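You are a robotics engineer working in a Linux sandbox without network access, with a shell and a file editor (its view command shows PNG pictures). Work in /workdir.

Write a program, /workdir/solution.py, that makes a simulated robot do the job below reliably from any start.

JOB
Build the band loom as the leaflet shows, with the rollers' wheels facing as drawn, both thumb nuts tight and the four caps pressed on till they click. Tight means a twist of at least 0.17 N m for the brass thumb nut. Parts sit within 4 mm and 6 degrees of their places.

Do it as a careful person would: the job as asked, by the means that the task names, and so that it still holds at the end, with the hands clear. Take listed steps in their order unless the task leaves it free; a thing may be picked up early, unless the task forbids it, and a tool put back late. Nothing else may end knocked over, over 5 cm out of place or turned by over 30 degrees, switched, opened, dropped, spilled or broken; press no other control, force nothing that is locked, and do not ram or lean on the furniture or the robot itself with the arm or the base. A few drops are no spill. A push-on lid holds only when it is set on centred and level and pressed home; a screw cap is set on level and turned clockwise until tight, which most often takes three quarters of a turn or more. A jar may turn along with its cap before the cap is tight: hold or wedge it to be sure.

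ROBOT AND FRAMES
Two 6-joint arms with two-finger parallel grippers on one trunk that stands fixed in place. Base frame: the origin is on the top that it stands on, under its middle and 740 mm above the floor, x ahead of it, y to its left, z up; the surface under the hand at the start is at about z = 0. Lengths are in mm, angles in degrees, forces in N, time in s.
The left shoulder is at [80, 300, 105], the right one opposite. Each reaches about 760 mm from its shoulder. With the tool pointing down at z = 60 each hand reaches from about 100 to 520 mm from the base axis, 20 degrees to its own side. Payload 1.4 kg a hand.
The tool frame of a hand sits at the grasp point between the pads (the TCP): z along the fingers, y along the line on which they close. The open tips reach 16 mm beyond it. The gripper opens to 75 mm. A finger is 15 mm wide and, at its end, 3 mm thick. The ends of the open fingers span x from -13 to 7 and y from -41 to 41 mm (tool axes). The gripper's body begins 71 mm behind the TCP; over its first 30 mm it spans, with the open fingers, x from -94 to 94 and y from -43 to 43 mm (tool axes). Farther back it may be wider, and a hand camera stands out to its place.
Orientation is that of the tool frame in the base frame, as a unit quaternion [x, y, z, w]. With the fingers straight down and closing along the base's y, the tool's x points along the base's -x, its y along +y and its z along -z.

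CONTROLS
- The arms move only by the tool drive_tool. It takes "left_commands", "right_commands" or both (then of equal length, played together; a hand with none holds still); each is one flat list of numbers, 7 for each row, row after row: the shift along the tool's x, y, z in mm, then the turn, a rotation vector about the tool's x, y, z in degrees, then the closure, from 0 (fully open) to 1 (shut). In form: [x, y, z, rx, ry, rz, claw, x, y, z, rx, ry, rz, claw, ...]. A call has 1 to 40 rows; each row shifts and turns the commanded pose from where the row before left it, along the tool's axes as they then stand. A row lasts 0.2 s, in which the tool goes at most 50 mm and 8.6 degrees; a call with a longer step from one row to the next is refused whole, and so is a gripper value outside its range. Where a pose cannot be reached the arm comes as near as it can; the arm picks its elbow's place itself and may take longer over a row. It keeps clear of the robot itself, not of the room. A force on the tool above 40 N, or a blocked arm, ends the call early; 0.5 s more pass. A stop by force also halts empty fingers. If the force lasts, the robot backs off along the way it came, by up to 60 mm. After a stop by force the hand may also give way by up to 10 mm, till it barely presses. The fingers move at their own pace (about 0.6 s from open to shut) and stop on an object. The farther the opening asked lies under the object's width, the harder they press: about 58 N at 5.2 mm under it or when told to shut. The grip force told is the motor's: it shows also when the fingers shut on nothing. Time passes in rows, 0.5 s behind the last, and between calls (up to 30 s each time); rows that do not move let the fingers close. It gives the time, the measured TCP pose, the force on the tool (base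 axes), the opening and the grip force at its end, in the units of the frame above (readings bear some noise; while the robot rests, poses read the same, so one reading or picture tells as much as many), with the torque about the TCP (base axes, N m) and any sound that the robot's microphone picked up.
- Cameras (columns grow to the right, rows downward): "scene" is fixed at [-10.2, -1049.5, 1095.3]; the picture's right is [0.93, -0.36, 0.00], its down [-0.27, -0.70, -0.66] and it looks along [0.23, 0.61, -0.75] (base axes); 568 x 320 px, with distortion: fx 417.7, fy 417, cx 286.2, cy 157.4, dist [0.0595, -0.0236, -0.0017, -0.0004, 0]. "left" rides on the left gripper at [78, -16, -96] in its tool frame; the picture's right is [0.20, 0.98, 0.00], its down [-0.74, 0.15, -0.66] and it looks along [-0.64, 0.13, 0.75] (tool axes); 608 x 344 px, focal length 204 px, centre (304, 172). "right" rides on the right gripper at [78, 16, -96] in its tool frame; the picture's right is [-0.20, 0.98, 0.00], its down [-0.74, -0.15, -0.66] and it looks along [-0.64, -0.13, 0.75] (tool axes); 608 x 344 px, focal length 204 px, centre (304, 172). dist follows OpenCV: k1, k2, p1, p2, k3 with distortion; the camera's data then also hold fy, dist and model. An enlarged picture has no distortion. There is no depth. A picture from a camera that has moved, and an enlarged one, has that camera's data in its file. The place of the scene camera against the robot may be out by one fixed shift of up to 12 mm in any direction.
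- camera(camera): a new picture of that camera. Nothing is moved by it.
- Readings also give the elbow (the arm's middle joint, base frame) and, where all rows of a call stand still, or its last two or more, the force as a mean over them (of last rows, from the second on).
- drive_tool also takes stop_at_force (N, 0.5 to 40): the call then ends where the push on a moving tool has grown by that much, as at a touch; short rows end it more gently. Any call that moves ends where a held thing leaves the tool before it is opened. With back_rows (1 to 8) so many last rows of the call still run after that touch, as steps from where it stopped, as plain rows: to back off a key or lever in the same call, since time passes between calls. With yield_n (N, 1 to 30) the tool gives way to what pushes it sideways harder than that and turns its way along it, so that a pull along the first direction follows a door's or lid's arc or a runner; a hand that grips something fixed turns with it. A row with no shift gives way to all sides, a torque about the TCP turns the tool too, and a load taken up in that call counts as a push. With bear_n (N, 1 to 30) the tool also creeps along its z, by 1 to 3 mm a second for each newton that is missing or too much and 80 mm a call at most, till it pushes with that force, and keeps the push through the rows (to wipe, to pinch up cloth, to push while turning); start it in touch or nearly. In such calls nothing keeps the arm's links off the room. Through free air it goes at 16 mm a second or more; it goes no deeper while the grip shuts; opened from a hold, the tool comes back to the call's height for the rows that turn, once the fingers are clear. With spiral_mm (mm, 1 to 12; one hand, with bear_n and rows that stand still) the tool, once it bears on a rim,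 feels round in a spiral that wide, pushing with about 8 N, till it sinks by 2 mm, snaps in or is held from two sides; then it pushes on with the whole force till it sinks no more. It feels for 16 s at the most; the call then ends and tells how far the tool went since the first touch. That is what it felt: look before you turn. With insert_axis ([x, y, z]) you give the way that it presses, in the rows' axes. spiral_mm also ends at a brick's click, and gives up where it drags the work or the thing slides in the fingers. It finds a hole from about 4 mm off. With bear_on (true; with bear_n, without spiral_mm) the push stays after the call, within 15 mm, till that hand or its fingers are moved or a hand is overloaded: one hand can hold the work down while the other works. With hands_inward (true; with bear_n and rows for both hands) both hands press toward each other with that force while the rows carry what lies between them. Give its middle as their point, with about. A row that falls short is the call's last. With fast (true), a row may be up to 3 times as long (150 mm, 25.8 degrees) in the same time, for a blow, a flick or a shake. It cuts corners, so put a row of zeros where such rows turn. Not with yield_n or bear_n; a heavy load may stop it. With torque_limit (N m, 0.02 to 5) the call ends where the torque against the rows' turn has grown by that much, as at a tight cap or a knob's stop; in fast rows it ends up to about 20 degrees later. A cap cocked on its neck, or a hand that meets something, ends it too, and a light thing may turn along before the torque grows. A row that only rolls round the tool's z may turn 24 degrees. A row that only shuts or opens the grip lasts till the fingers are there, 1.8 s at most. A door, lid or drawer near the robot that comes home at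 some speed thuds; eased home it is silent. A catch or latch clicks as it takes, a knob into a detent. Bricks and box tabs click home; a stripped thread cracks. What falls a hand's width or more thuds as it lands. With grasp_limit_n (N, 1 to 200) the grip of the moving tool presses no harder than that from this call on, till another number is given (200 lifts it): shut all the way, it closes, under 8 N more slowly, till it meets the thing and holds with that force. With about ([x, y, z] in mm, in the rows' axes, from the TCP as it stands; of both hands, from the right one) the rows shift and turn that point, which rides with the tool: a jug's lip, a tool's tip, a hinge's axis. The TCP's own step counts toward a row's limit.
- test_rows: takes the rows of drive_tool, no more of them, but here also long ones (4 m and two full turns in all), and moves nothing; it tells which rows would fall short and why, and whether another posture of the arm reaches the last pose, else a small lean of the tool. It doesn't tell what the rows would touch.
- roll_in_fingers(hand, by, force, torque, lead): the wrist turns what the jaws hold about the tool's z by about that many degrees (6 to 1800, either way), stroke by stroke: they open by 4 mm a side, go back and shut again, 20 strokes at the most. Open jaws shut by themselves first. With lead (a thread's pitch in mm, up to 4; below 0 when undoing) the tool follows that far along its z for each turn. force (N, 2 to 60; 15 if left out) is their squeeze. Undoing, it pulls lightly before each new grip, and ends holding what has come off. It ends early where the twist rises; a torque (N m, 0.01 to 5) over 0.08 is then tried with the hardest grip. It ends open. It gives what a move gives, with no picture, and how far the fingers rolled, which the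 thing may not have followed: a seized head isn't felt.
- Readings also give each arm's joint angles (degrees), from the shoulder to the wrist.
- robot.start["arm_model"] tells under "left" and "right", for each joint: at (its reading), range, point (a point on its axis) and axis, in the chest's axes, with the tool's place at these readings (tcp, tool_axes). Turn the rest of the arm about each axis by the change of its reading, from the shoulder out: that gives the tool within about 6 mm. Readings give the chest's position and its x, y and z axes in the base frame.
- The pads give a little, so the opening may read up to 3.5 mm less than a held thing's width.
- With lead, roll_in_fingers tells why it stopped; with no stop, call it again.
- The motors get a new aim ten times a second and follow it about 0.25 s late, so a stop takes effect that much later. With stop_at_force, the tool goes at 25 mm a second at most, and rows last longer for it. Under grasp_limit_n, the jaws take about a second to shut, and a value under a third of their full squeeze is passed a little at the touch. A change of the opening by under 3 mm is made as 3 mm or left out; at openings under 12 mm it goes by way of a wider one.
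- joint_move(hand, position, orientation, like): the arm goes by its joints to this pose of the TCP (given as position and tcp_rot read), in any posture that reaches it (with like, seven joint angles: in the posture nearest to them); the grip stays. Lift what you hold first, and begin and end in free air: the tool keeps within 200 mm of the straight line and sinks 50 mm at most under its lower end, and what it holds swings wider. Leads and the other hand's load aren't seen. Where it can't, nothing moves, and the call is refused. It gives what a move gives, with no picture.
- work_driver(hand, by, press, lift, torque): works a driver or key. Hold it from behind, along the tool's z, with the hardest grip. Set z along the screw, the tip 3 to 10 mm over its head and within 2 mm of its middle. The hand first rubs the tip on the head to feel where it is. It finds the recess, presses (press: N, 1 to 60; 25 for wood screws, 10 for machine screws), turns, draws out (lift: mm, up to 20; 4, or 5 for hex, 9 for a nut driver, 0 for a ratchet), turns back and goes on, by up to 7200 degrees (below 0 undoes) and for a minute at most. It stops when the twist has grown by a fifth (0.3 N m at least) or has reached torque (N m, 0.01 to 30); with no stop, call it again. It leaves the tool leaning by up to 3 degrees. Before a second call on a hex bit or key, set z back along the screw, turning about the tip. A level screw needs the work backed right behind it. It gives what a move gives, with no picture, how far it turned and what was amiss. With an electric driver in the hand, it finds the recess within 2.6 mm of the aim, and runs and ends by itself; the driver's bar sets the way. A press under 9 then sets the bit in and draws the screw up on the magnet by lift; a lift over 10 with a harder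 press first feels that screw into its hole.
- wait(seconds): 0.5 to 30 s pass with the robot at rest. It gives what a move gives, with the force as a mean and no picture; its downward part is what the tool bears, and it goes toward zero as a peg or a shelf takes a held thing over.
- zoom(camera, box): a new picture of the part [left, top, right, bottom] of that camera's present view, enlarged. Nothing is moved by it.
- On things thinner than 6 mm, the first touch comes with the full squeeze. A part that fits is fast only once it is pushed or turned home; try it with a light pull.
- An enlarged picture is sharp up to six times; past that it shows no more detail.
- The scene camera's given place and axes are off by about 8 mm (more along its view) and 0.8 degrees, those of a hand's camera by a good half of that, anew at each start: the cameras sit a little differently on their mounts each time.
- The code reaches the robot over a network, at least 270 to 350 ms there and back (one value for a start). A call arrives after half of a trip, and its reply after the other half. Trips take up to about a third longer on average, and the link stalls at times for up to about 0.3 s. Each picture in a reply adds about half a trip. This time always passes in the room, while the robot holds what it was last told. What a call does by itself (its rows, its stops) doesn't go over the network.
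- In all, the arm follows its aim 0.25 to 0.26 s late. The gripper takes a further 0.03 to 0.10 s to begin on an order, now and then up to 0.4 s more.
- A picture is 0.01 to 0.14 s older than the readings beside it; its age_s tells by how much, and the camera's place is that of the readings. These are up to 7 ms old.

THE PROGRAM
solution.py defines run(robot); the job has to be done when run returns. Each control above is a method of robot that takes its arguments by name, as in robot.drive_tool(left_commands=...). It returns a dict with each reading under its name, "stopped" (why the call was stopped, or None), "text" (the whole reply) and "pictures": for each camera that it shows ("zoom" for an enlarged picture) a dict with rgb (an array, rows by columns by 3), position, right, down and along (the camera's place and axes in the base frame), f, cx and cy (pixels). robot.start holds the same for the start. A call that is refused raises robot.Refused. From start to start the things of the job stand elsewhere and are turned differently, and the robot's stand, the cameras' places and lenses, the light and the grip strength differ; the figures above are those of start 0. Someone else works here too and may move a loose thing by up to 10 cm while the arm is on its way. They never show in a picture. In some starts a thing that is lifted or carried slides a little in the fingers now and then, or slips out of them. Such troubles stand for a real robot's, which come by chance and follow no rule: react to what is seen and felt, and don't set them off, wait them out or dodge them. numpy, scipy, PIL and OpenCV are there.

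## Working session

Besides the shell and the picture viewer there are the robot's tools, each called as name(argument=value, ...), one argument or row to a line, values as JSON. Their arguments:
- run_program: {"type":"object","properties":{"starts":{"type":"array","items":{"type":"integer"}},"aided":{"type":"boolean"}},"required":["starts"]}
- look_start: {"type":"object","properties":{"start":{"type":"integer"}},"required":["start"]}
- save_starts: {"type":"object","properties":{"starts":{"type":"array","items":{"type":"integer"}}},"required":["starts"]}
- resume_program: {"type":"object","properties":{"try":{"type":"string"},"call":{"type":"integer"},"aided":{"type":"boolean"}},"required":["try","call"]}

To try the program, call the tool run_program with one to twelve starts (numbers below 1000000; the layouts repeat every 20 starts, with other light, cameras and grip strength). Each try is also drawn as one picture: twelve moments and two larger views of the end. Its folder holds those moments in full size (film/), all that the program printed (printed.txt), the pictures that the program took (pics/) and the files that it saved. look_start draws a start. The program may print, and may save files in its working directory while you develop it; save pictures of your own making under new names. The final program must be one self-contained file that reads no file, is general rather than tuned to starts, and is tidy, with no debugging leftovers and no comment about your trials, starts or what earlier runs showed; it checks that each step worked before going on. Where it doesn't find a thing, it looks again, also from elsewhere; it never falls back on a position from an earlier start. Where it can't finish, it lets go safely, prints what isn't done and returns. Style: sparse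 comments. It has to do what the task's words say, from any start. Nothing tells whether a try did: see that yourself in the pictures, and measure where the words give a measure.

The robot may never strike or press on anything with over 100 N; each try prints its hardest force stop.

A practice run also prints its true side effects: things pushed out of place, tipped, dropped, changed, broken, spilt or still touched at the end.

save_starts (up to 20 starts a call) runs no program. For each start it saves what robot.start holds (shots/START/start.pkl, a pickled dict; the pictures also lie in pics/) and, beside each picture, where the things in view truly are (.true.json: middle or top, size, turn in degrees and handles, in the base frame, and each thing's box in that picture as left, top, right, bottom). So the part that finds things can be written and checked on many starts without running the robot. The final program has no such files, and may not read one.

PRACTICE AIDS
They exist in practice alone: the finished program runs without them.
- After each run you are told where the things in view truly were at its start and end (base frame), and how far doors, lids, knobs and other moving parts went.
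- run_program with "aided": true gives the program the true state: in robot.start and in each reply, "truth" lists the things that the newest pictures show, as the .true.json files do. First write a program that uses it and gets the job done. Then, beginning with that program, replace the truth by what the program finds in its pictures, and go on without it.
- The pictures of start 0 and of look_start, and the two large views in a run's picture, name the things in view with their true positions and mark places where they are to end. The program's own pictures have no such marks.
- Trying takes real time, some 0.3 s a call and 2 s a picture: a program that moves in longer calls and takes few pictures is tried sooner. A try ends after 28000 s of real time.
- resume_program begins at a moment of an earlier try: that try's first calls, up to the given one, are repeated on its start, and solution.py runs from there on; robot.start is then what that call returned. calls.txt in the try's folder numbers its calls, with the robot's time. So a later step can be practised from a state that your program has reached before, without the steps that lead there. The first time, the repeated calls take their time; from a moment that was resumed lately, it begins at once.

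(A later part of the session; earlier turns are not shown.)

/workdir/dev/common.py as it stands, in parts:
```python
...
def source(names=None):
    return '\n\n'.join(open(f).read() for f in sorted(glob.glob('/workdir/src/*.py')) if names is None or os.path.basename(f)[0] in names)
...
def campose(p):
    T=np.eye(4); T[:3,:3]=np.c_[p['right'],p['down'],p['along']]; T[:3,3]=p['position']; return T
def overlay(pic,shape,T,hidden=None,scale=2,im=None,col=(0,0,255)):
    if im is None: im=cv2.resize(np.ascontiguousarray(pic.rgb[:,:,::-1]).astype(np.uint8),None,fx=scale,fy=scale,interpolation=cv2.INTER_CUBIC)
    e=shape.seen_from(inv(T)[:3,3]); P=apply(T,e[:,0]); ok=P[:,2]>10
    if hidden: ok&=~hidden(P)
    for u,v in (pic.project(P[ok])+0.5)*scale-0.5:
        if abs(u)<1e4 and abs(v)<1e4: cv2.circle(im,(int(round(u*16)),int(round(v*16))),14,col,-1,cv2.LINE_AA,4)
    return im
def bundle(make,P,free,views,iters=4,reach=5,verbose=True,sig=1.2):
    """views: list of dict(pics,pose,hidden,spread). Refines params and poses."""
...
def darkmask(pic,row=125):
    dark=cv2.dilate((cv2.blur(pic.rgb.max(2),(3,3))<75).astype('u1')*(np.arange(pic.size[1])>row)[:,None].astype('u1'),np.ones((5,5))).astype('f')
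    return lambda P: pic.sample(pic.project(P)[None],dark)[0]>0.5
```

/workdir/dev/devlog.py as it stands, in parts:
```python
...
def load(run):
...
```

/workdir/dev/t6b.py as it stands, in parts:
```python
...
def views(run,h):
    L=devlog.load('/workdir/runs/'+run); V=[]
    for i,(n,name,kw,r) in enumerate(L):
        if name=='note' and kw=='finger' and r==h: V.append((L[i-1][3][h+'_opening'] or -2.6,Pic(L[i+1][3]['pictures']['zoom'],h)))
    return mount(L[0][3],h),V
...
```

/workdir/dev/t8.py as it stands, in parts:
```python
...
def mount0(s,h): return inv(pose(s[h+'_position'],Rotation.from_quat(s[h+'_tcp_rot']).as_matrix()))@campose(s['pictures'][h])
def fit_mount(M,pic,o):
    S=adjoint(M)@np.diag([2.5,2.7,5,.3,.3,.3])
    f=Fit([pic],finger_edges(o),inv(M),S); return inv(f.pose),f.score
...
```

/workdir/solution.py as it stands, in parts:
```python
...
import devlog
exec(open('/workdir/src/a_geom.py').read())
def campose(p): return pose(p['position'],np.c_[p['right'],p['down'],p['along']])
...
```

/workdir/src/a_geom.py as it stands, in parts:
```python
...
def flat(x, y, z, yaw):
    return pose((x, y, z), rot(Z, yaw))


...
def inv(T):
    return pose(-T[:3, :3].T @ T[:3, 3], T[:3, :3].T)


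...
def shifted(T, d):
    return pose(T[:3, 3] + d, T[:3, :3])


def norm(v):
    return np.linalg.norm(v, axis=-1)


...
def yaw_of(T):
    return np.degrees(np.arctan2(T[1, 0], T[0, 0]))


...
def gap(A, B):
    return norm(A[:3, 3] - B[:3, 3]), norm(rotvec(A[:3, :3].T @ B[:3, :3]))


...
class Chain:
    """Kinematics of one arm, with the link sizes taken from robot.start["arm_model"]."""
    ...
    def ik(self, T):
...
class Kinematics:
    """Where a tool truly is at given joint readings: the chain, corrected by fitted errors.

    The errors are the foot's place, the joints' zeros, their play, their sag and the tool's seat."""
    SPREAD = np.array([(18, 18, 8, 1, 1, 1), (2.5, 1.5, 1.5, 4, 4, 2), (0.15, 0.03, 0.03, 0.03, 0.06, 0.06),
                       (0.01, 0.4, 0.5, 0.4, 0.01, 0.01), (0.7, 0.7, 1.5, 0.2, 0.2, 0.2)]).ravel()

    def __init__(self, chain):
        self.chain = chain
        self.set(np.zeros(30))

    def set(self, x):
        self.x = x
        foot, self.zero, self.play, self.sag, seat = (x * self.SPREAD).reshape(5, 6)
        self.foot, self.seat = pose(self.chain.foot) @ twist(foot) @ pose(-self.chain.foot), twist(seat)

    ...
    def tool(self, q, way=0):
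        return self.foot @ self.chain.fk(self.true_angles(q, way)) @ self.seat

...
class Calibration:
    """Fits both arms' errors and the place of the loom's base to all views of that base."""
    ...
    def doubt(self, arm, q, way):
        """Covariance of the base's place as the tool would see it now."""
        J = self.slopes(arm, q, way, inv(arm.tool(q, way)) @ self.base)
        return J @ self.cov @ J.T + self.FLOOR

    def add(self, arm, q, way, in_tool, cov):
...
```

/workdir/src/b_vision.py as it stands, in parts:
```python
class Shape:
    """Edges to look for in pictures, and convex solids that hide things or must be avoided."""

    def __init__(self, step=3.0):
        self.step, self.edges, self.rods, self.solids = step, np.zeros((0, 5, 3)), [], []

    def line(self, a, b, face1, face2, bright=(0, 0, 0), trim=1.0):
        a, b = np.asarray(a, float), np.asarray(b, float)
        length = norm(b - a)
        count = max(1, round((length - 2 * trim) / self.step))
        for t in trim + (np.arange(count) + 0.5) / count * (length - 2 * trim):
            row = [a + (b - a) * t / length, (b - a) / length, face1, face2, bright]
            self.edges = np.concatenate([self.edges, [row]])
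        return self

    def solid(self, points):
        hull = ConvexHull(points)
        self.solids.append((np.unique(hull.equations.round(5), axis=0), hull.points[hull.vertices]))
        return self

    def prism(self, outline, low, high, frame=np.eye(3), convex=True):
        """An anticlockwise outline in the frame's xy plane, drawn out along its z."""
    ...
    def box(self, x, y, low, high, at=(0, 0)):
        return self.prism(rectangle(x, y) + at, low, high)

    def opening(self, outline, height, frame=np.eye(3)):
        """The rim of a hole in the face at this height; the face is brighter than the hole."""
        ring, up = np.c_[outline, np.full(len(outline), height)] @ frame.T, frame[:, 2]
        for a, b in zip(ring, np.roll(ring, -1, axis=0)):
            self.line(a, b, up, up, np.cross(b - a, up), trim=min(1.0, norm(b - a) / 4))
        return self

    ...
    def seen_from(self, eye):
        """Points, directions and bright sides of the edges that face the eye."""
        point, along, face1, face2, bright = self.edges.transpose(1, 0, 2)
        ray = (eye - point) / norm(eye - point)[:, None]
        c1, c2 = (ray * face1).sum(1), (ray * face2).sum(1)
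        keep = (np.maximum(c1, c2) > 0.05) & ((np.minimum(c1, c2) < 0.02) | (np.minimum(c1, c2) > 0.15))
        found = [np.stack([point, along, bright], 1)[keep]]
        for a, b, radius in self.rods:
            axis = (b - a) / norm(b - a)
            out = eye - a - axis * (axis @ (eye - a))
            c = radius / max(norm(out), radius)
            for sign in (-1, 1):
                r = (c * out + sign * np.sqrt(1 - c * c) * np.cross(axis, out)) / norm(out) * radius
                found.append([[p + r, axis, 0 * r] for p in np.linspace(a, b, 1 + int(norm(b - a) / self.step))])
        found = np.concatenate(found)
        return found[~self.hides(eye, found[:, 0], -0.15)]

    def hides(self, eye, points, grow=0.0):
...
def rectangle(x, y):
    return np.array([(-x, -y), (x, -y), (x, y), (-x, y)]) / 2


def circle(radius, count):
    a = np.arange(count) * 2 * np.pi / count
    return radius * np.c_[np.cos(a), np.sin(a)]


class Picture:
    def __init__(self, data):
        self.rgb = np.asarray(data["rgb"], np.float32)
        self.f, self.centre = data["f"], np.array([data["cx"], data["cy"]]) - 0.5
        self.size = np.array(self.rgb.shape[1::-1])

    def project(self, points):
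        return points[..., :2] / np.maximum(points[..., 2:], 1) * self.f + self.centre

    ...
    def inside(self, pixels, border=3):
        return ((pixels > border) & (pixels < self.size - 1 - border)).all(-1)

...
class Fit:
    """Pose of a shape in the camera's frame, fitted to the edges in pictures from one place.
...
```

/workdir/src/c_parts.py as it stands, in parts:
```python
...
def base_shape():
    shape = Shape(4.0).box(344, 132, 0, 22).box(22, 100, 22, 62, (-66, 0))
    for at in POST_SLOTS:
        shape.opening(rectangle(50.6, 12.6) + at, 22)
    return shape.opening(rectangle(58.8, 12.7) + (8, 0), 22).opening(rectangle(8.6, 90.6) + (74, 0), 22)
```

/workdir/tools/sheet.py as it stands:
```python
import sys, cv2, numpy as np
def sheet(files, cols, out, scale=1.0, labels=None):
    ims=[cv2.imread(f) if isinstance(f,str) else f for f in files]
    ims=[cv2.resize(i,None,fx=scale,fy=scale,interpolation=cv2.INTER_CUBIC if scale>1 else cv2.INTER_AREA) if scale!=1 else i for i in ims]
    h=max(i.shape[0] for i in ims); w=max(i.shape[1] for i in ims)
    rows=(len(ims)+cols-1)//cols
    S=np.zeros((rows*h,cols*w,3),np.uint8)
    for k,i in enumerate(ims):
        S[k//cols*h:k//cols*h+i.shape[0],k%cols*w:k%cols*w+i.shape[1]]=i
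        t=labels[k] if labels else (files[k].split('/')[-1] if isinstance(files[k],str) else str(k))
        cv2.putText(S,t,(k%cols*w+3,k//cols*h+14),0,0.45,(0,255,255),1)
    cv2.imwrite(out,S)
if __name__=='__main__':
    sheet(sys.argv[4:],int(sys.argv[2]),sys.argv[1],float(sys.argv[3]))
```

```bash
cd /workdir && python3 - <<'EOF'
s=open('src/a_geom.py').read()
s=s.replace('''    SPREAD = np.array([(18, 18, 8, 1, 1, 1), (2.5, 1.5, 1.5, 4, 4, 2), (0.15, 0.03, 0.03, 0.03, 0.06, 0.06),
                       (0.01, 0.4, 0.5, 0.4, 0.01, 0.01), (0.7, 0.7, 1.5, 0.2, 0.2, 0.2)]).ravel()
''','''    USUAL = np.array([(0, 0, -8, 0, 0, 0), (0, -0.6, -0.3, 0, 0, 0), (-0.15, 0, -0.015, -0.01, -0.045, -0.035),
                      (0, 0.3, 0.4, 0.15, 0, 0), (0, 0, -2.5, 0, 0, 0)]).ravel()
    SPREAD = np.array([(15, 12, 6, 0.8, 0.8, 1), (2, 1, 1, 4, 3.5, 2), (0.03, 0.02, 0.02, 0.02, 0.03, 0.03),
                       (0.01, 0.4, 0.4, 0.3, 0.01, 0.01), (0.7, 0.7, 1.5, 0.2, 0.2, 0.2)]).ravel()
''').replace("(x * self.SPREAD).reshape","(self.USUAL + x * self.SPREAD).reshape")
open('src/a_geom.py','w').write(s)
EOF
cat > dev/t9.py <<'EOF'
exec(open('/workdir/dev/t8.py').read().split("if __name__")[0])
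L=devlog.load('/workdir/runs/009_start13'); s=L[0][3]; truth=s['truth']
K={h:Kinematics(Chain(s['arm_model'][h],np.array(s['chest position']))) for h in('left','right')}
M0={h:mount0(s,h) for h in K}; M={h:fit_mount(M0[h],Picture(s['pictures'][h]),75)[0] for h in K}
cal=Calibration([K['left'],K['right']],flat(321,-85,0,-90)); prev={}; way={}; V={}
base=base_shape()
for i,(n,name,kw,r) in enumerate(L):
    if name=='joint_move' and 'refused' not in r:
        h=kw['hand']; q=np.delete(r[h+'_joint angles'],2); way[h]=np.clip(q-prev.get(h,q),-1,1); prev[h]=q
    if name=='note' and kw!='finger':
        h=r; d=L[i+1][3]['pictures'][h]; q=K[h].chain.ik(campose(d)@inv(M0[h])); pic=Picture(d)
        pics=[pic] if kw=='base' else [Picture(L[i+2][3]['pictures']['zoom']),pic]
        V.setdefault(kw,[]).append(dict(h=h,q=q,way=way[h],pics=pics,hidden=darkmask(pic)))
for v in V['base']:
    k=K[v['h']]; g=inv(k.tool(v['q'],v['way'])@M[v['h']])@cal.base
    f=Fit(v['pics'],base,g,np.linalg.cholesky(cal.doubt(k,v['q'],v['way'])*1.5),v['hidden']); print(v['h'],round(f.score,2),f.count,gap(g,f.pose))
    if f.score>.6: cal.add(k,v['q'],v['way'],M[v['h']]@f.pose,f.cov)
print(cal.base[:3,3],yaw_of(cal.base))
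for h in K: print(h,(K[h].USUAL+K[h].x*K[h].SPREAD).reshape(5,6).round(2).tolist())
for vs in V.values():
    for v in vs: v['cam']=K[v['h']].tool(v['q'],v['way'])@M[v['h']]; v['hidden']=None
pickle.dump((V,cal.base,truth),open('/workdir/view/v13.pkl','wb'))
EOF
python3 dev/t9.py
```

```text
right 0.94 397 (np.float64(19.14954776170097), np.float64(4.145257171793123))
right 0.98 385 (np.float64(11.41883807649862), np.float64(2.2310273683247983))
right 0.97 250 (np.float64(1.3055524535461474), np.float64(0.11242334616532178))
right 0.94 258 (np.float64(0.4527684438760695), np.float64(0.08289031116057473))
right 0.96 319 (np.float64(0.2908927690731532), np.float64(0.11421805251920412))
right 0.99 337 (np.float64(0.6434126943439635), np.float64(0.0811950776214097))
right 0.98 601 (np.float64(1.38545619105829), np.float64(0.08895030069575212))
right 0.95 372 (np.float64(0.7752077505787223), np.float64(0.09062412548898371))
left 0.98 417 (np.float64(12.681417456366749), np.float64(1.4077955761869407))
left 0.93 404 (np.float64(2.9524656071691395), np.float64(0.7443580466311676))
left 0.99 384 (np.float64(1.0864024118378248), np.float64(0.1638569797184177))
left 0.98 577 (np.float64(2.0739838301406355), np.float64(0.10218287768439423))
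left 0.97 507 (np.float64(0.47464390865974376), np.float64(0.11170188545595001))
left 0.99 376 (np.float64(0.698774019375053), np.float64(0.11906073828189366))
left 0.98 418 (np.float64(0.657877623566356), np.float64(0.08716306483294943))
left 0.99 532 (np.float64(0.4349070552461583), np.float64(0.13089200840976545))
[334.8  -89.84   0.  ] -89.6521210526332
left [[4.95, 1.26, -8.41, 0.58, -0.54, 0.11], [-0.54, -0.31, -0.3, 0.95, -1.36, 1.13], [-0.14, -0.02, -0.01, -0.01, -0.05, -0.04], [0.0, 0.23, 0.38, 0.14, 0.0, 0.0], [-0.41, 0.43, -1.81, -0.08, 0.03, -0.04]]
right [[-1.93, -0.99, -9.97, -0.36, -0.52, 0.08], [0.37, -0.32, -0.66, -1.25, 1.34, 3.12], [-0.15, 0.0, -0.01, -0.02, -0.03, -0.02], [0.0, 0.25, 0.48, 0.22, 0.0, 0.0], [0.94, 0.33, -3.31, 0.01, -0.26, 0.01]]
```

```bash
cd /workdir && cat > dev/t10.py <<'EOF'
exec(open('/workdir/dev/common.py').read()); exec(source('abc'))
V,B,truth=pickle.load(open('/workdir/view/v13.pkl','rb'))
def tp(n): return [flat(*t['centre'],t['yaw']) for t in truth if n in t['name']]
def fixed_count(make):
    def m(P):
        s=make(P); return s
    return m
def post(P):
    half=np.array([(P['w'],-46),(P['w'],P['zk']),(P['xt'],46),(P['n']+P['ch'],46),(P['n'],46-P['cz']),(P['n'],P['zn']),(P['nb'],P['zb'])])
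    s=Shape(2.5).prism(np.r_[half,half[::-1]*(-1,1)],-P['t'],P['t'],ALONG_Y,False)
    for sg in(1,-1): s.solid([(sg*x,y,z) for x,z in list(half[:6])+[(P['n'],-46)] for y in(-P['t'],P['t'])])
    return s.solid([(x,y,z) for x in(-P['n']-1,P['n']+1) for y in(-P['t'],P['t']) for z in(-46,P['zb'])])
def roller(P):
    s=Shape(2.5); F=np.array([Z,X,Y]).T
    s.rod(P['rw'],-62,P['yw'],F,bevel=P['bw']).rod(P['rb'],P['y0'],P['y1'],F,bevel=P['bb']).rod(P['ra'],P['yw'],P['y0'],F,rims=(0,0)).rod(P['ra'],P['y1'],P['ye'],F,rims=(0,1),bevel=.4)
    if 'rs' in P: s.rod(P['rs'],P['s0'],P['s1'],F)
    return s
def cap(P):
    o=np.array([(P['w'],-10),(P['w'],P['top']),(-P['w'],P['top']),(-P['w'],-10),(-P['c'],-10),(-P['c'],P['d']),(P['c'],P['d']),(P['c'],-10)])
    s=Shape(1.5).prism(o,-P['l'],P['l'],np.array([Y,Z,X]).T,False)
    for y0,y1,z0 in((P['c'],P['w'],-10),(-P['w'],-P['c'],-10),(-P['w'],P['w'],P['d'])): s.solid([(x,y,z) for x in(-P['l'],P['l']) for y in(y0,y1) for z in(z0,P['top'])])
    return s
def nut(P): return Shape(2.).rod(P['r'],P['lo'],6.5,bevel=0.4).opening(circle(P['h'],12),6.5)
def bar(P):
    s=Shape(2.5).box(P['w'],P['l'],-6,6)
    for y in(-1,1): s.opening(circle(P['h'],12)+(0,y*P['y']),6)
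    return s
def comb(P): return Shape(2.5).box(P['t'],P['l'],-39,39)
def pack(P):
    h,c=P['h'],P['c']; q=[(h,h-c),(h-c*.293,h-c*.293),(h-c,h)]; o=np.concatenate([np.array(q)@rot(Z,-90*k)[:2,:2] for k in range(4)])
    s=Shape(2.5).prism(o,-P['t'],P['t'],ALONG_Y)
    return s
def studs(P):
    s=Shape(2.).box(P['w'],P['l'],22,P['top'],(P['x'],0)).box(344,132,0,22)
    for at in POST_SLOTS: s.opening(rectangle(50.6,12.6)+at,22)
    for y in(-1,1): s.rod(P['r'],P['top'],P['tip'],at=(P['sx'],y*P['y']),rims=(0,1),bevel=.6)
    return s
jobs=dict(post=(post,dict(w=25,zk=-6,xt=16,n=6,ch=1,cz=2,zn=14,nb=3,zb=10,t=6),['zk','xt','n','zn','zb','t','w','ch'],'post',tp('loom post')),
 green=(roller,dict(rw=18,yw=-50,bw=1.5,rb=14,y0=-36,y1=46,bb=1.5,ra=5.5,ye=62),['rw','yw','rb','y0','y1','ra','ye'],'tray',tp('green cloth')),
 red=(roller,dict(rw=18,yw=-50,bw=1.5,rb=14,y0=-36,y1=46,bb=1.5,ra=5.5,ye=62,rs=16,s0=-26,s1=38),['rw','yw','rb','y0','y1','ra','ye','rs','s0','s1'],'tray',tp('red warp')),
 cap=(cap,dict(w=11,top=10,c=6.3,d=2,l=16),['w','c','d','l','top'],'cap',tp('post cap')),
 nut=(nut,dict(r=12.3,lo=-3,h=3.4),['r','lo','h'],'nut',tp('thumb nut')[:1]),
 bar=(bar,dict(w=22,l=100,h=3.5,y=35),['w','l','h','y'],'bar',tp('clamp bar')),
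 comb=(comb,dict(t=8,l=90),['t','l'],'pack',tp('comb')),pack=(pack,dict(h=29,c=6,t=6),['h','c','t'],'pack',tp('pack')),
 stud=(studs,dict(w=22,l=100,top=62,x=-66,sx=-66,y=35,r=3,tip=88),['w','l','top','x','sx','y','r','tip'],'stud',[B]))
ims=[]
for name in sys.argv[1:]:
    make,P,free,tag,Ts=jobs[name]; views=[]
    for v in V[tag]:
        for T in Ts:
            g=inv(v['cam'])@T; keep=(lambda p:p[:,2]>-30) if name in('post','comb') else (lambda p:p[:,2]>-14) if name=='pack' else None
            if not v['pics'][0].inside(v['pics'][0].project(g[:3,3]),-150 if name=='stud' else 10): continue
            f=Fit(v['pics'][:1],make(P),g,np.diag([5,5,1.5,.3,.3,1.5]),keep=keep)
            if f.score>0.3: views.append(dict(pics=v['pics'][:1],pose=f.pose,keep=keep,spread=np.diag([1,1,.3,.1,.1,.5]),cam=v['cam'],T=T))
    P=bundle(make,P,free,views,iters=8,reach=9)
    print(name,np.array([(v['cam']@v['pose'])[:3,3]-v['T'][:3,3] for v in views]).T.round(1).tolist())
    ims+=[overlay(v['pics'][0],make(P),v['pose'],scale=1) for v in (views[0],views[-1])]
sheet(ims,3 if len(ims)>4 else 2,'/workdir/view/a.png')
EOF
python3 dev/t10.py post green red cap nut bar comb pack stud
```

```text
rms nan n=0 {'zk': (-6.0, 4.47), 'xt': (16.0, 4.47), 'n': (6.0, 4.47), 'zn': (14.0, 4.47), 'zb': (10.0, 4.47), 't': (6.0, 4.47), 'w': (25.0, 4.47), 'ch': (1.0, 4.47)}
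post [[8.6, 2.9, 4.4, 2.3, 5.5, -3.5, -0.7, -3.4, -1.7, -0.1, -0.1, 1.2, -5.0, -1.1, 3.3, 0.8, 1.8, 0.5, 1.1, -0.2, 3.7], [-1.9, -0.4, -2.0, -2.3, -2.5, 3.2, 3.4, 4.6, 4.4, -0.0, -0.0, 1.7, -3.8, -2.0, -1.2, 2.5, 2.7, -2.7, -1.7, -1.8, -1.9], [3.3, 6.5, 3.0, 2.3, 3.9, 2.0, -0.9, -0.2, -2.0, 5.5, 2.0, -1.1, 2.1, 5.6, 1.8, 0.5, 0.8, -1.0, 1.7, 0.3, 2.2]]
rms 0.45 n=6 {'rw': (17.33, 0.07), 'yw': (-49.06, 0.13), 'rb': (12.83, 0.02), 'y0': (-34.53, 0.12), 'y1': (45.99, 0.13), 'ra': (4.87, 0.04), 'ye': (62.9, 0.17)}
green [[1.1, -0.7, 5.8, 3.8, 0.6, -1.8], [0.3, 0.2, -1.3, -0.5, 1.3, -0.0], [-1.8, 0.2, -0.5, 0.7, -2.1, -0.8]]
rms 0.52 n=6 {'rw': (17.71, 0.06), 'yw': (-47.68, 0.08), 'rb': (12.92, 0.05), 'y0': (-34.82, 0.08), 'y1': (47.28, 0.12), 'ra': (4.94, 0.05), 'ye': (64.32, 0.17), 'rs': (15.85, 0.02), 's0': (-25.26, 0.09), 's1': (37.92, 0.11)}
red [[1.3, 4.9, 1.4, 0.4, 4.0, 3.6], [-0.4, -0.1, -1.1, 0.4, 1.1, 0.0], [-4.5, -3.8, -5.1, -2.3, -2.5, -4.0]]
rms 0.57 n=5 {'w': (10.94, 0.02), 'c': (6.55, 0.05), 'd': (-1.19, 0.11), 'l': (15.45, 0.03), 'top': (9.4, 0.08)}
cap [[1.7, 3.2, 3.2, 3.1, 2.3], [0.2, -0.1, 0.2, -0.1, -1.3], [-3.7, -3.7, -4.9, -3.6, -3.1]]
rms 0.60 n=2 {'r': (12.4, 0.03), 'lo': (-1.11, 0.16), 'h': (3.44, 0.05)}
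nut [[1.5, 1.3], [-0.5, 1.1], [-0.3, 0.4]]
rms 0.34 n=2 {'w': (21.78, 0.05), 'l': (100.2, 0.15), 'h': (3.76, 0.04), 'y': (34.13, 0.07)}
bar [[2.4, 2.8], [0.5, -0.1], [-4.2, -4.4]]
rms 0.30 n=5 {'t': (7.86, 0.05), 'l': (89.28, 0.24)}
comb [[-1.5, -0.8, -0.9, -1.1, 0.6], [1.5, 1.4, 1.1, 0.8, 2.8], [-0.9, -1.6, -0.5, -0.2, -0.4]]
rms 0.28 n=5 {'h': (28.82, 0.06), 'c': (3.72, 0.27), 't': (5.9, 0.03)}
pack [[-2.3, -2.2, 0.5, -1.1, -0.1], [0.6, 0.8, 0.7, 0.6, 2.2], [-0.6, -0.5, -2.4, -2.4, -0.6]]
rms 0.35 n=1 {'w': (21.23, 0.1), 'l': (100.02, 0.7), 'top': (62.34, 0.31), 'x': (-65.79, 0.18), 'sx': (-66.16, 0.2), 'y': (34.48, 0.16), 'r': (2.93, 0.04), 'tip': (89.0, 0.4)}
stud [[1.5], [0.3], [-1.0]]
numpy/_core/fromnumeric.py:3860: RuntimeWarning: Mean of empty slice.
  return _methods._mean(a, axis=axis, dtype=dtype,
numpy/_core/_methods.py:144: RuntimeWarning: invalid value encountered in scalar divide
  ret = ret.dtype.type(ret / rcount)
```

View /workdir/view/a.png

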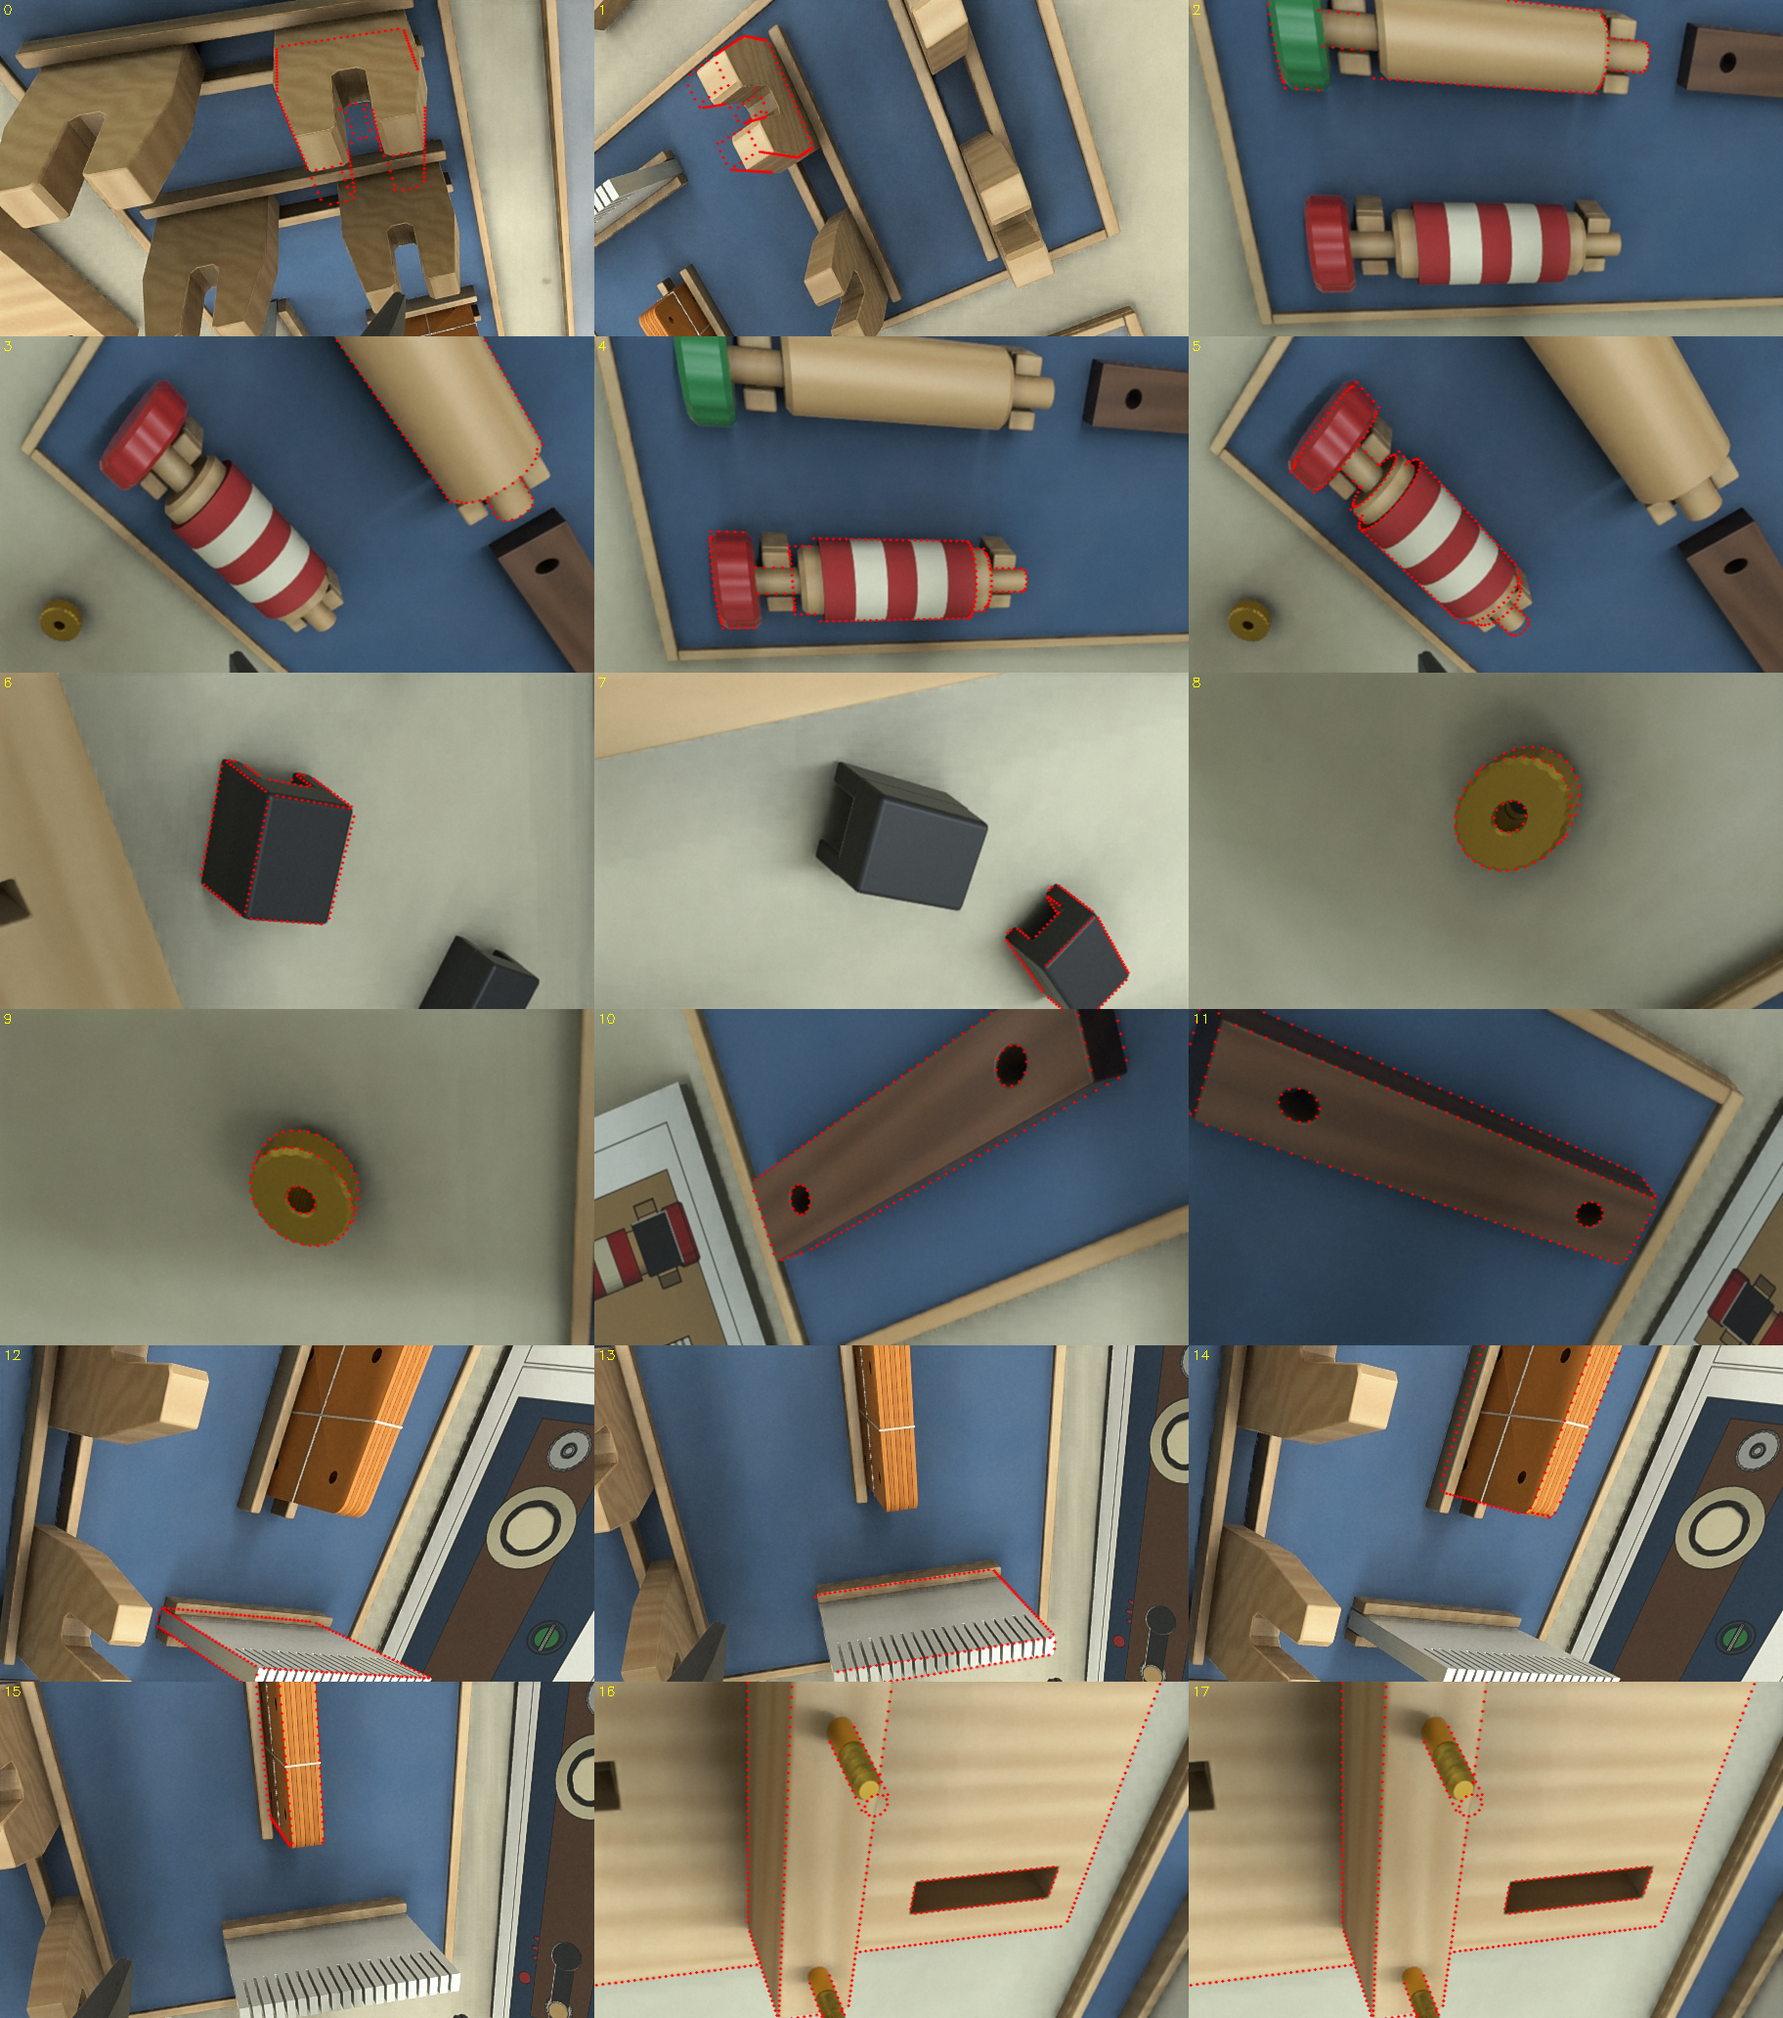

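```bash
cd /workdir && cat > dev/t11.py <<'EOF'
exec(open('/workdir/dev/t10.py').read().split("ims=[]")[0])
make,P,free,tag,Ts=jobs['post']; ims=[]
for v in [V['post'][k] for k in (0,2,4,5)]:
    im=None
    for T in Ts: im=overlay(v['pics'][0],make(P),inv(v['cam'])@T,scale=1.4,im=im)
    ims.append(im)
sheet(ims,2,'/workdir/view/a.png')
EOF
python3 dev/t11.py
```

```text
(no output)
```

View /workdir/view/a.png

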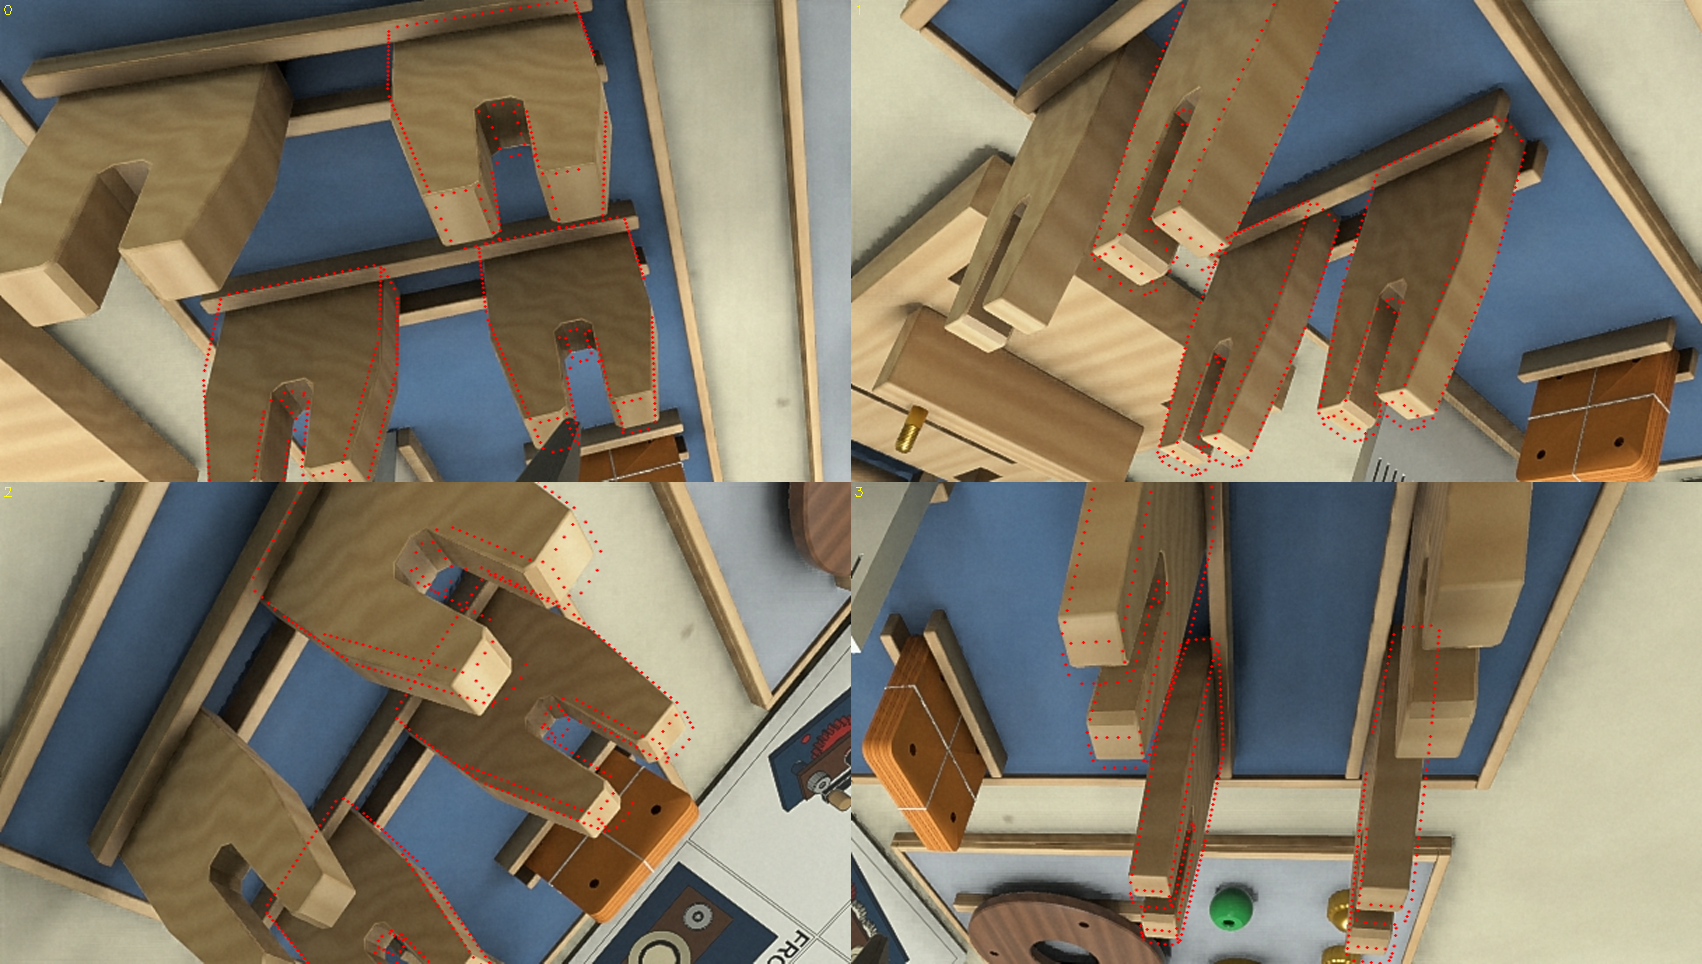

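```bash
cd /workdir && python3 - <<'EOF'
s=open('src/b_vision.py').read()
s=s.replace('''    def __init__(self, step=3.0):
        self.step, self.edges, self.rods, self.solids = step, np.zeros((0, 5, 3)), [], []
''','''    def __init__(self, step=3.0, rounding=0.0):
        self.step, self.rounding, self.edges, self.rods, self.solids = step, rounding, np.zeros((0, 5, 3)), [], []
''')
s=s.replace('''        length = norm(b - a)
        count''','''        length, inward = norm(b - a), np.add(face1, face2) * self.rounding * (1 - max(np.dot(face1, face2), 0))
        count''')
s=s.replace("row = [a + (b - a) * t / length,","row = [a + (b - a) * t / length - inward,")
s=s.replace("return found[~self.hides(eye, found[:, 0], -0.15)]","return found[~self.hides(eye, found[:, 0], -0.15 - self.rounding)]")
open('src/b_vision.py','w').write(s)
s=open('dev/t10.py').read()
s=s.replace("Shape(2.5)","Shape(2.513,P.get('e',.2))").replace("Shape(1.5)","Shape(1.513,P.get('e',.2))").replace("Shape(2.)","Shape(2.013,P.get('e',.2))")
s=s.replace("dict(w=25,zk=-6,xt=16,n=6,ch=1,cz=2,zn=14,nb=3,zb=10,t=6),['zk','xt','n','zn','zb','t','w','ch']","dict(w=25,zk=-6,xt=16,n=5.6,ch=.5,cz=1.5,zn=9.5,nb=2.6,zb=6,t=6,e=.2),['zk','xt','n','zn','zb','nb','ch','e']")
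s=s.replace("['rw','yw','rb','y0','y1','ra','ye']","['rw','yw','rb','y0','y1','ra']").replace("'ra','ye','rs'","'ra','rs'")
s=s.replace("dict(w=11,top=10,c=6.3,d=2,l=16),['w','c','d','l','top']","dict(w=11,top=10,c=6.3,d=-1,l=16,e=.3),['c','d','e','top']")
s=s.replace("dict(w=22,l=100,h=3.5,y=35),['w','l','h','y']","dict(w=22,l=100,h=3.5,y=34,e=.2),['e','h','y']")
s=s.replace(".box(344,132,0,22)",".box(P['L'],P['W'],P['bot'],22)").replace("s.opening(rectangle(50.6,12.6)+at,22)","s.opening(rectangle(P['a'],P['b'])+np.sign(at)*(135,P['py']),22)\n    s.opening(rectangle(P['ca'],P['cb'])+(P['cx'],0),22).opening(rectangle(P['ka'],P['kb'])+(P['kx'],0),22)")
s=s.replace("dict(w=22,l=100,top=62,x=-66,sx=-66,y=35,r=3,tip=88),['w','l','top','x','sx','y','r','tip'],'stud'","dict(w=22,l=100,top=62,x=-66,sx=-66,y=34,r=3,tip=86,L=344,W=132,bot=0,a=50.6,b=12.6,py=46,ca=58.8,cb=12.7,cx=8,ka=8.6,kb=90.6,kx=74,e=.2),'w l top x sx y r tip L W bot a b py ca cb cx ka kb kx'.split(),'stud'")
s=s.replace("for v in V[tag]:","for v in V[tag]+(V['base'] if name=='stud' else []):").replace("-150 if name=='stud' else 10","-400 if name=='stud' else 10")
s=s.replace("np.diag([5,5,1.5,.3,.3,1.5]),keep=keep)","np.diag([2,2,1.5,.3,.3,1.]),keep=keep,hidden=hid)").replace("            f=Fit(","            hid=darkmask(v['pics'][-1]) if name in('stud','post') else None\n            f=Fit(").replace("pose=f.pose,keep=keep","pose=f.pose,hidden=hid,keep=keep")
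s=s.replace("(views[0],views[-1])]","(views[0],views[1],views[2%len(views)]) if name in('post','stud')]")
open('dev/t10.py','w').write(s)
EOF
python3 dev/t10.py post green red cap bar stud 2>&1 | cut -c1-600
```

```text
rms 0.63 n=21 {'zk': (2.96, 0.28), 'xt': (17.55, 0.03), 'n': (5.3, 0.03), 'zn': (9.31, 0.26), 'zb': (7.36, 0.16), 'nb': (2.93, 0.06), 'ch': (1.88, 0.06), 'e': (0.33, 0.01)}
post [[-0.0, -0.9, 0.0, -1.6, 4.5, -0.1, 0.3, -0.1, 0.6, 4.2, 1.6, -1.5, -4.2, 1.2, -0.3, 1.0, 1.0, -0.3, 1.3, -0.7, -0.6], [0.2, 0.2, 1.0, 0.9, -2.6, -0.2, -0.5, 0.1, -0.2, 1.4, 1.3, -5.0, -2.7, -1.4, -0.9, 1.9, 0.7, -3.7, -3.6, -1.5, 0.6], [1.0, -0.8, 3.2, 2.5, 5.0, 2.5, 2.7, 2.6, 0.2, 2.2, 1.9, 2.8, 1.9, 3.4, 1.9, 1.3, 2.1, -0.1, 0.7, 0.7, 3.1]]
rms 0.46 n=6 {'rw': (17.5, 0.07), 'yw': (-47.3, 0.1), 'rb': (12.88, 0.02), 'y0': (-34.86, 0.1), 'y1': (45.26, 0.1), 'ra': (4.92, 0.04)}
green [[1.3, 1.2, 1.6, 1.6, 0.9, -0.7], [0.6, 0.2, -1.2, -0.1, 1.5, 0.0], [-0.8, -0.7, -2.3, -1.8, -1.4, -1.3]]
rms 0.53 n=6 {'rw': (17.61, 0.07), 'yw': (-50.87, 0.19), 'rb': (12.84, 0.06), 'y0': (-35.22, 0.08), 'y1': (45.74, 0.1), 'ra': (4.98, 0.04), 'rs': (15.72, 0.02), 's0': (-26.8, 0.12), 's1': (36.48, 0.08)}
red [[1.8, 2.1, 2.1, 1.9, 1.4, 0.9], [0.7, 0.5, -0.4, 0.5, 1.5, 0.5], [-2.0, -2.3, -1.5, -2.2, -1.7, -2.8]]
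rms 0.61 n=5 {'c': (6.27, 0.05), 'd': (-0.89, 0.11), 'e': (0.28, 0.02), 'top': (9.73, 0.1)}
cap [[1.2, 2.3, 2.1, 1.6, 1.0], [0.8, -2.2, -1.9, -1.5, -2.6], [-3.0, -0.0, -3.0, -1.3, -1.6]]
rms 0.30 n=2 {'e': (0.19, 0.02), 'h': (3.74, 0.04), 'y': (33.94, 0.06)}
bar [[0.9, 1.9], [0.8, 0.7], [-2.4, -2.5]]
rms 0.27 n=19 {'w': (21.73, 0.04), 'l': (99.89, 0.08), 'top': (61.62, 0.06), 'x': (-66.15, 0.06), 'sx': (-66.03, 0.06), 'y': (34.03, 0.04), 'r': (2.83, 0.02), 'tip': (83.45, 0.07), 'L': (344.52, 0.12), 'W': (132.23, 0.06), 'bot': (-1.66, 0.09), 'a': (50.51, 0.11), 'b': (12.46, 0.05), 'py': (45.97, 0.03), 'ca': (59.09, 0.19), 'cb': (12.57, 0.09), 'cx': (7.9, 0.11), 'ka': (8.41, 0.08), 'kb': (90.42, 0.32), 'kx': (73.96, 0.07)}
stud [[0.3, -0.0, 0.6, -0.2, 0.2, -0.2, -0.1, -0.2, 0.1, 0.3, 0.4, 0.0, 0.6, 0.5, 0.3, 0.3, 0.1, 0.2, 0.2], [-0.4, 0.3, -0.2, -0.1, 0.2, -0.3, -0.2, -0.2, -0.4, -0.7, -0.0, 0.0, -0.2, 0.2, -0.3, -0.3, 0.2, -0.5, -0.3], [0.5, 0.3, 1.3, 0.0, 0.0, 0.1, 0.2, 0.3, 0.1, 0.0, -0.1, -0.0, -0.3, -0.3, 0.2, -0.3, 0.3, 0.2, -0.0]]
```

View /workdir/view/a.png

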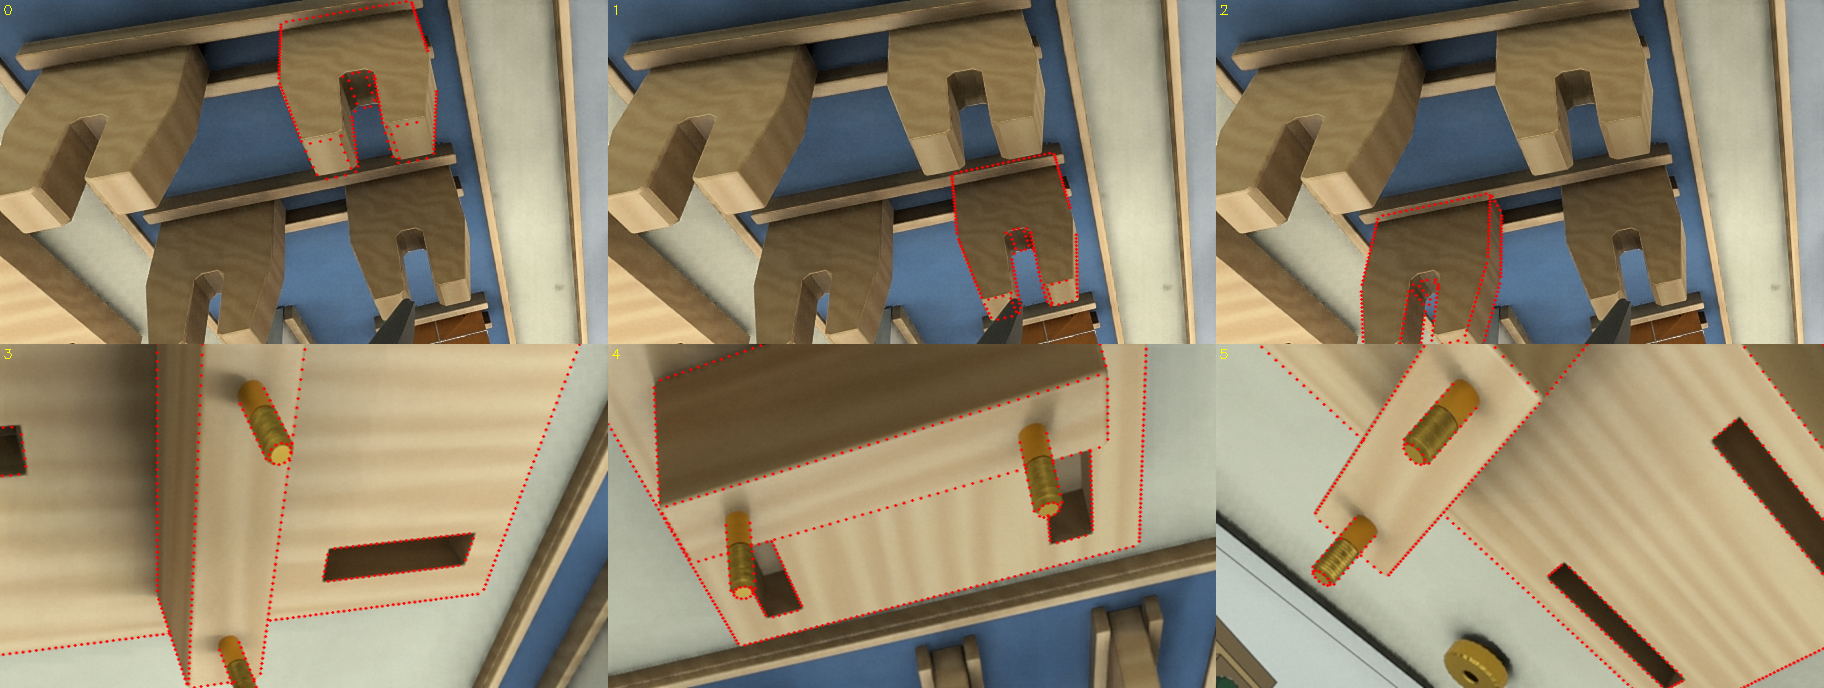

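```bash
cd /workdir && cat > dev/t11.py <<'EOF'
exec(open('/workdir/dev/t10.py').read().split("ims=[]")[0])
def post(P):
    top=P['top']
    half=np.array([(P['w'],-46),(P['w'],P['zk']),(P['xt'],top),(P['n']+P['ch'],top),(P['n'],top-P['cz']),(P['n'],P['zn']),(P['nb'],P['zb'])])
    s=Shape(2.513,P['e']).prism(np.r_[half,half[::-1]*(-1,1)],-P['t'],P['t'],ALONG_Y,False)
    for sg in(1,-1): s.solid([(sg*x,y,z) for x,z in list(half[:6])+[(P['n'],-46)] for y in(-P['t'],P['t'])])
    return s.solid([(x,y,z) for x in(-P['n']-1,P['n']+1) for y in(-P['t'],P['t']) for z in(-46,P['zb'])])
P=dict(w=25,zk=0,xt=17,n=5.4,ch=1.5,cz=2,zn=9.5,nb=2.6,zb=6,t=6,e=.2,top=46)
Ts=tp('loom post'); views=[]
for v in V['post']:
    for T in Ts:
        g=inv(v['cam'])@shifted(T,(0,0,-2))
        if v['pics'][0].inside(v['pics'][0].project(g[:3,3]),10): views.append(dict(pics=v['pics'][:1],pose=g,keep=lambda p:p[:,2]>-30,hidden=darkmask(v['pics'][1]),spread=np.diag([1,1,.02,.01,.01,.1]),cam=v['cam'],T=T,k=id(v)))
P=bundle(post,P,'w zk xt n ch zn zb nb t top'.split(),views,iters=10,reach=9)
print(np.array([(v['cam']@v['pose'])[:3,3]-v['T'][:3,3] for v in views]).T.round(1).tolist())
ims={}
for v in views: ims[v['k']]=overlay(v['pics'][0],post(P),v['pose'],scale=1.4,im=ims.get(v['k']))
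ims=list(ims.values()); sheet([ims[k] for k in(0,2,4,5)],2,'/workdir/view/a.png')
EOF
python3 dev/t11.py
```

```text
rms nan n=0 {'w': (25.0, 4.47), 'zk': (0.0, 4.47), 'xt': (17.0, 4.47), 'n': (5.4, 4.47), 'ch': (1.5, 4.47), 'zn': (9.5, 4.47), 'zb': (6.0, 4.47), 'nb': (2.6, 4.47), 't': (6.0, 4.47), 'top': (46.0, 4.47)}
[[0.5, -0.1, 1.0, -0.5, -1.4, -0.9, -0.5, -0.9, -1.3, 1.4, 0.5, 1.1, -0.5, -1.5, 3.4, 1.1, 0.4, 0.5, 0.4, 1.0, 0.5], [0.1, -0.3, 0.4, -0.2, 0.1, 0.6, 1.8, 1.3, 3.9, 0.6, 0.4, 1.3, -1.7, -2.1, -1.3, -2.6, -1.8, -1.9, -0.0, -0.1, 0.2], [-2.0, -2.0, -2.0, -2.0, -2.0, -2.0, -2.0, -2.0, -2.0, -2.0, -2.0, -2.0, -2.0, -2.0, -2.0, -2.0, -2.0, -2.0, -2.0, -2.0, -2.0]]
numpy/_core/fromnumeric.py:3860: RuntimeWarning: Mean of empty slice.
  return _methods._mean(a, axis=axis, dtype=dtype,
numpy/_core/_methods.py:144: RuntimeWarning: invalid value encountered in scalar divide
  ret = ret.dtype.type(ret / rcount)
```

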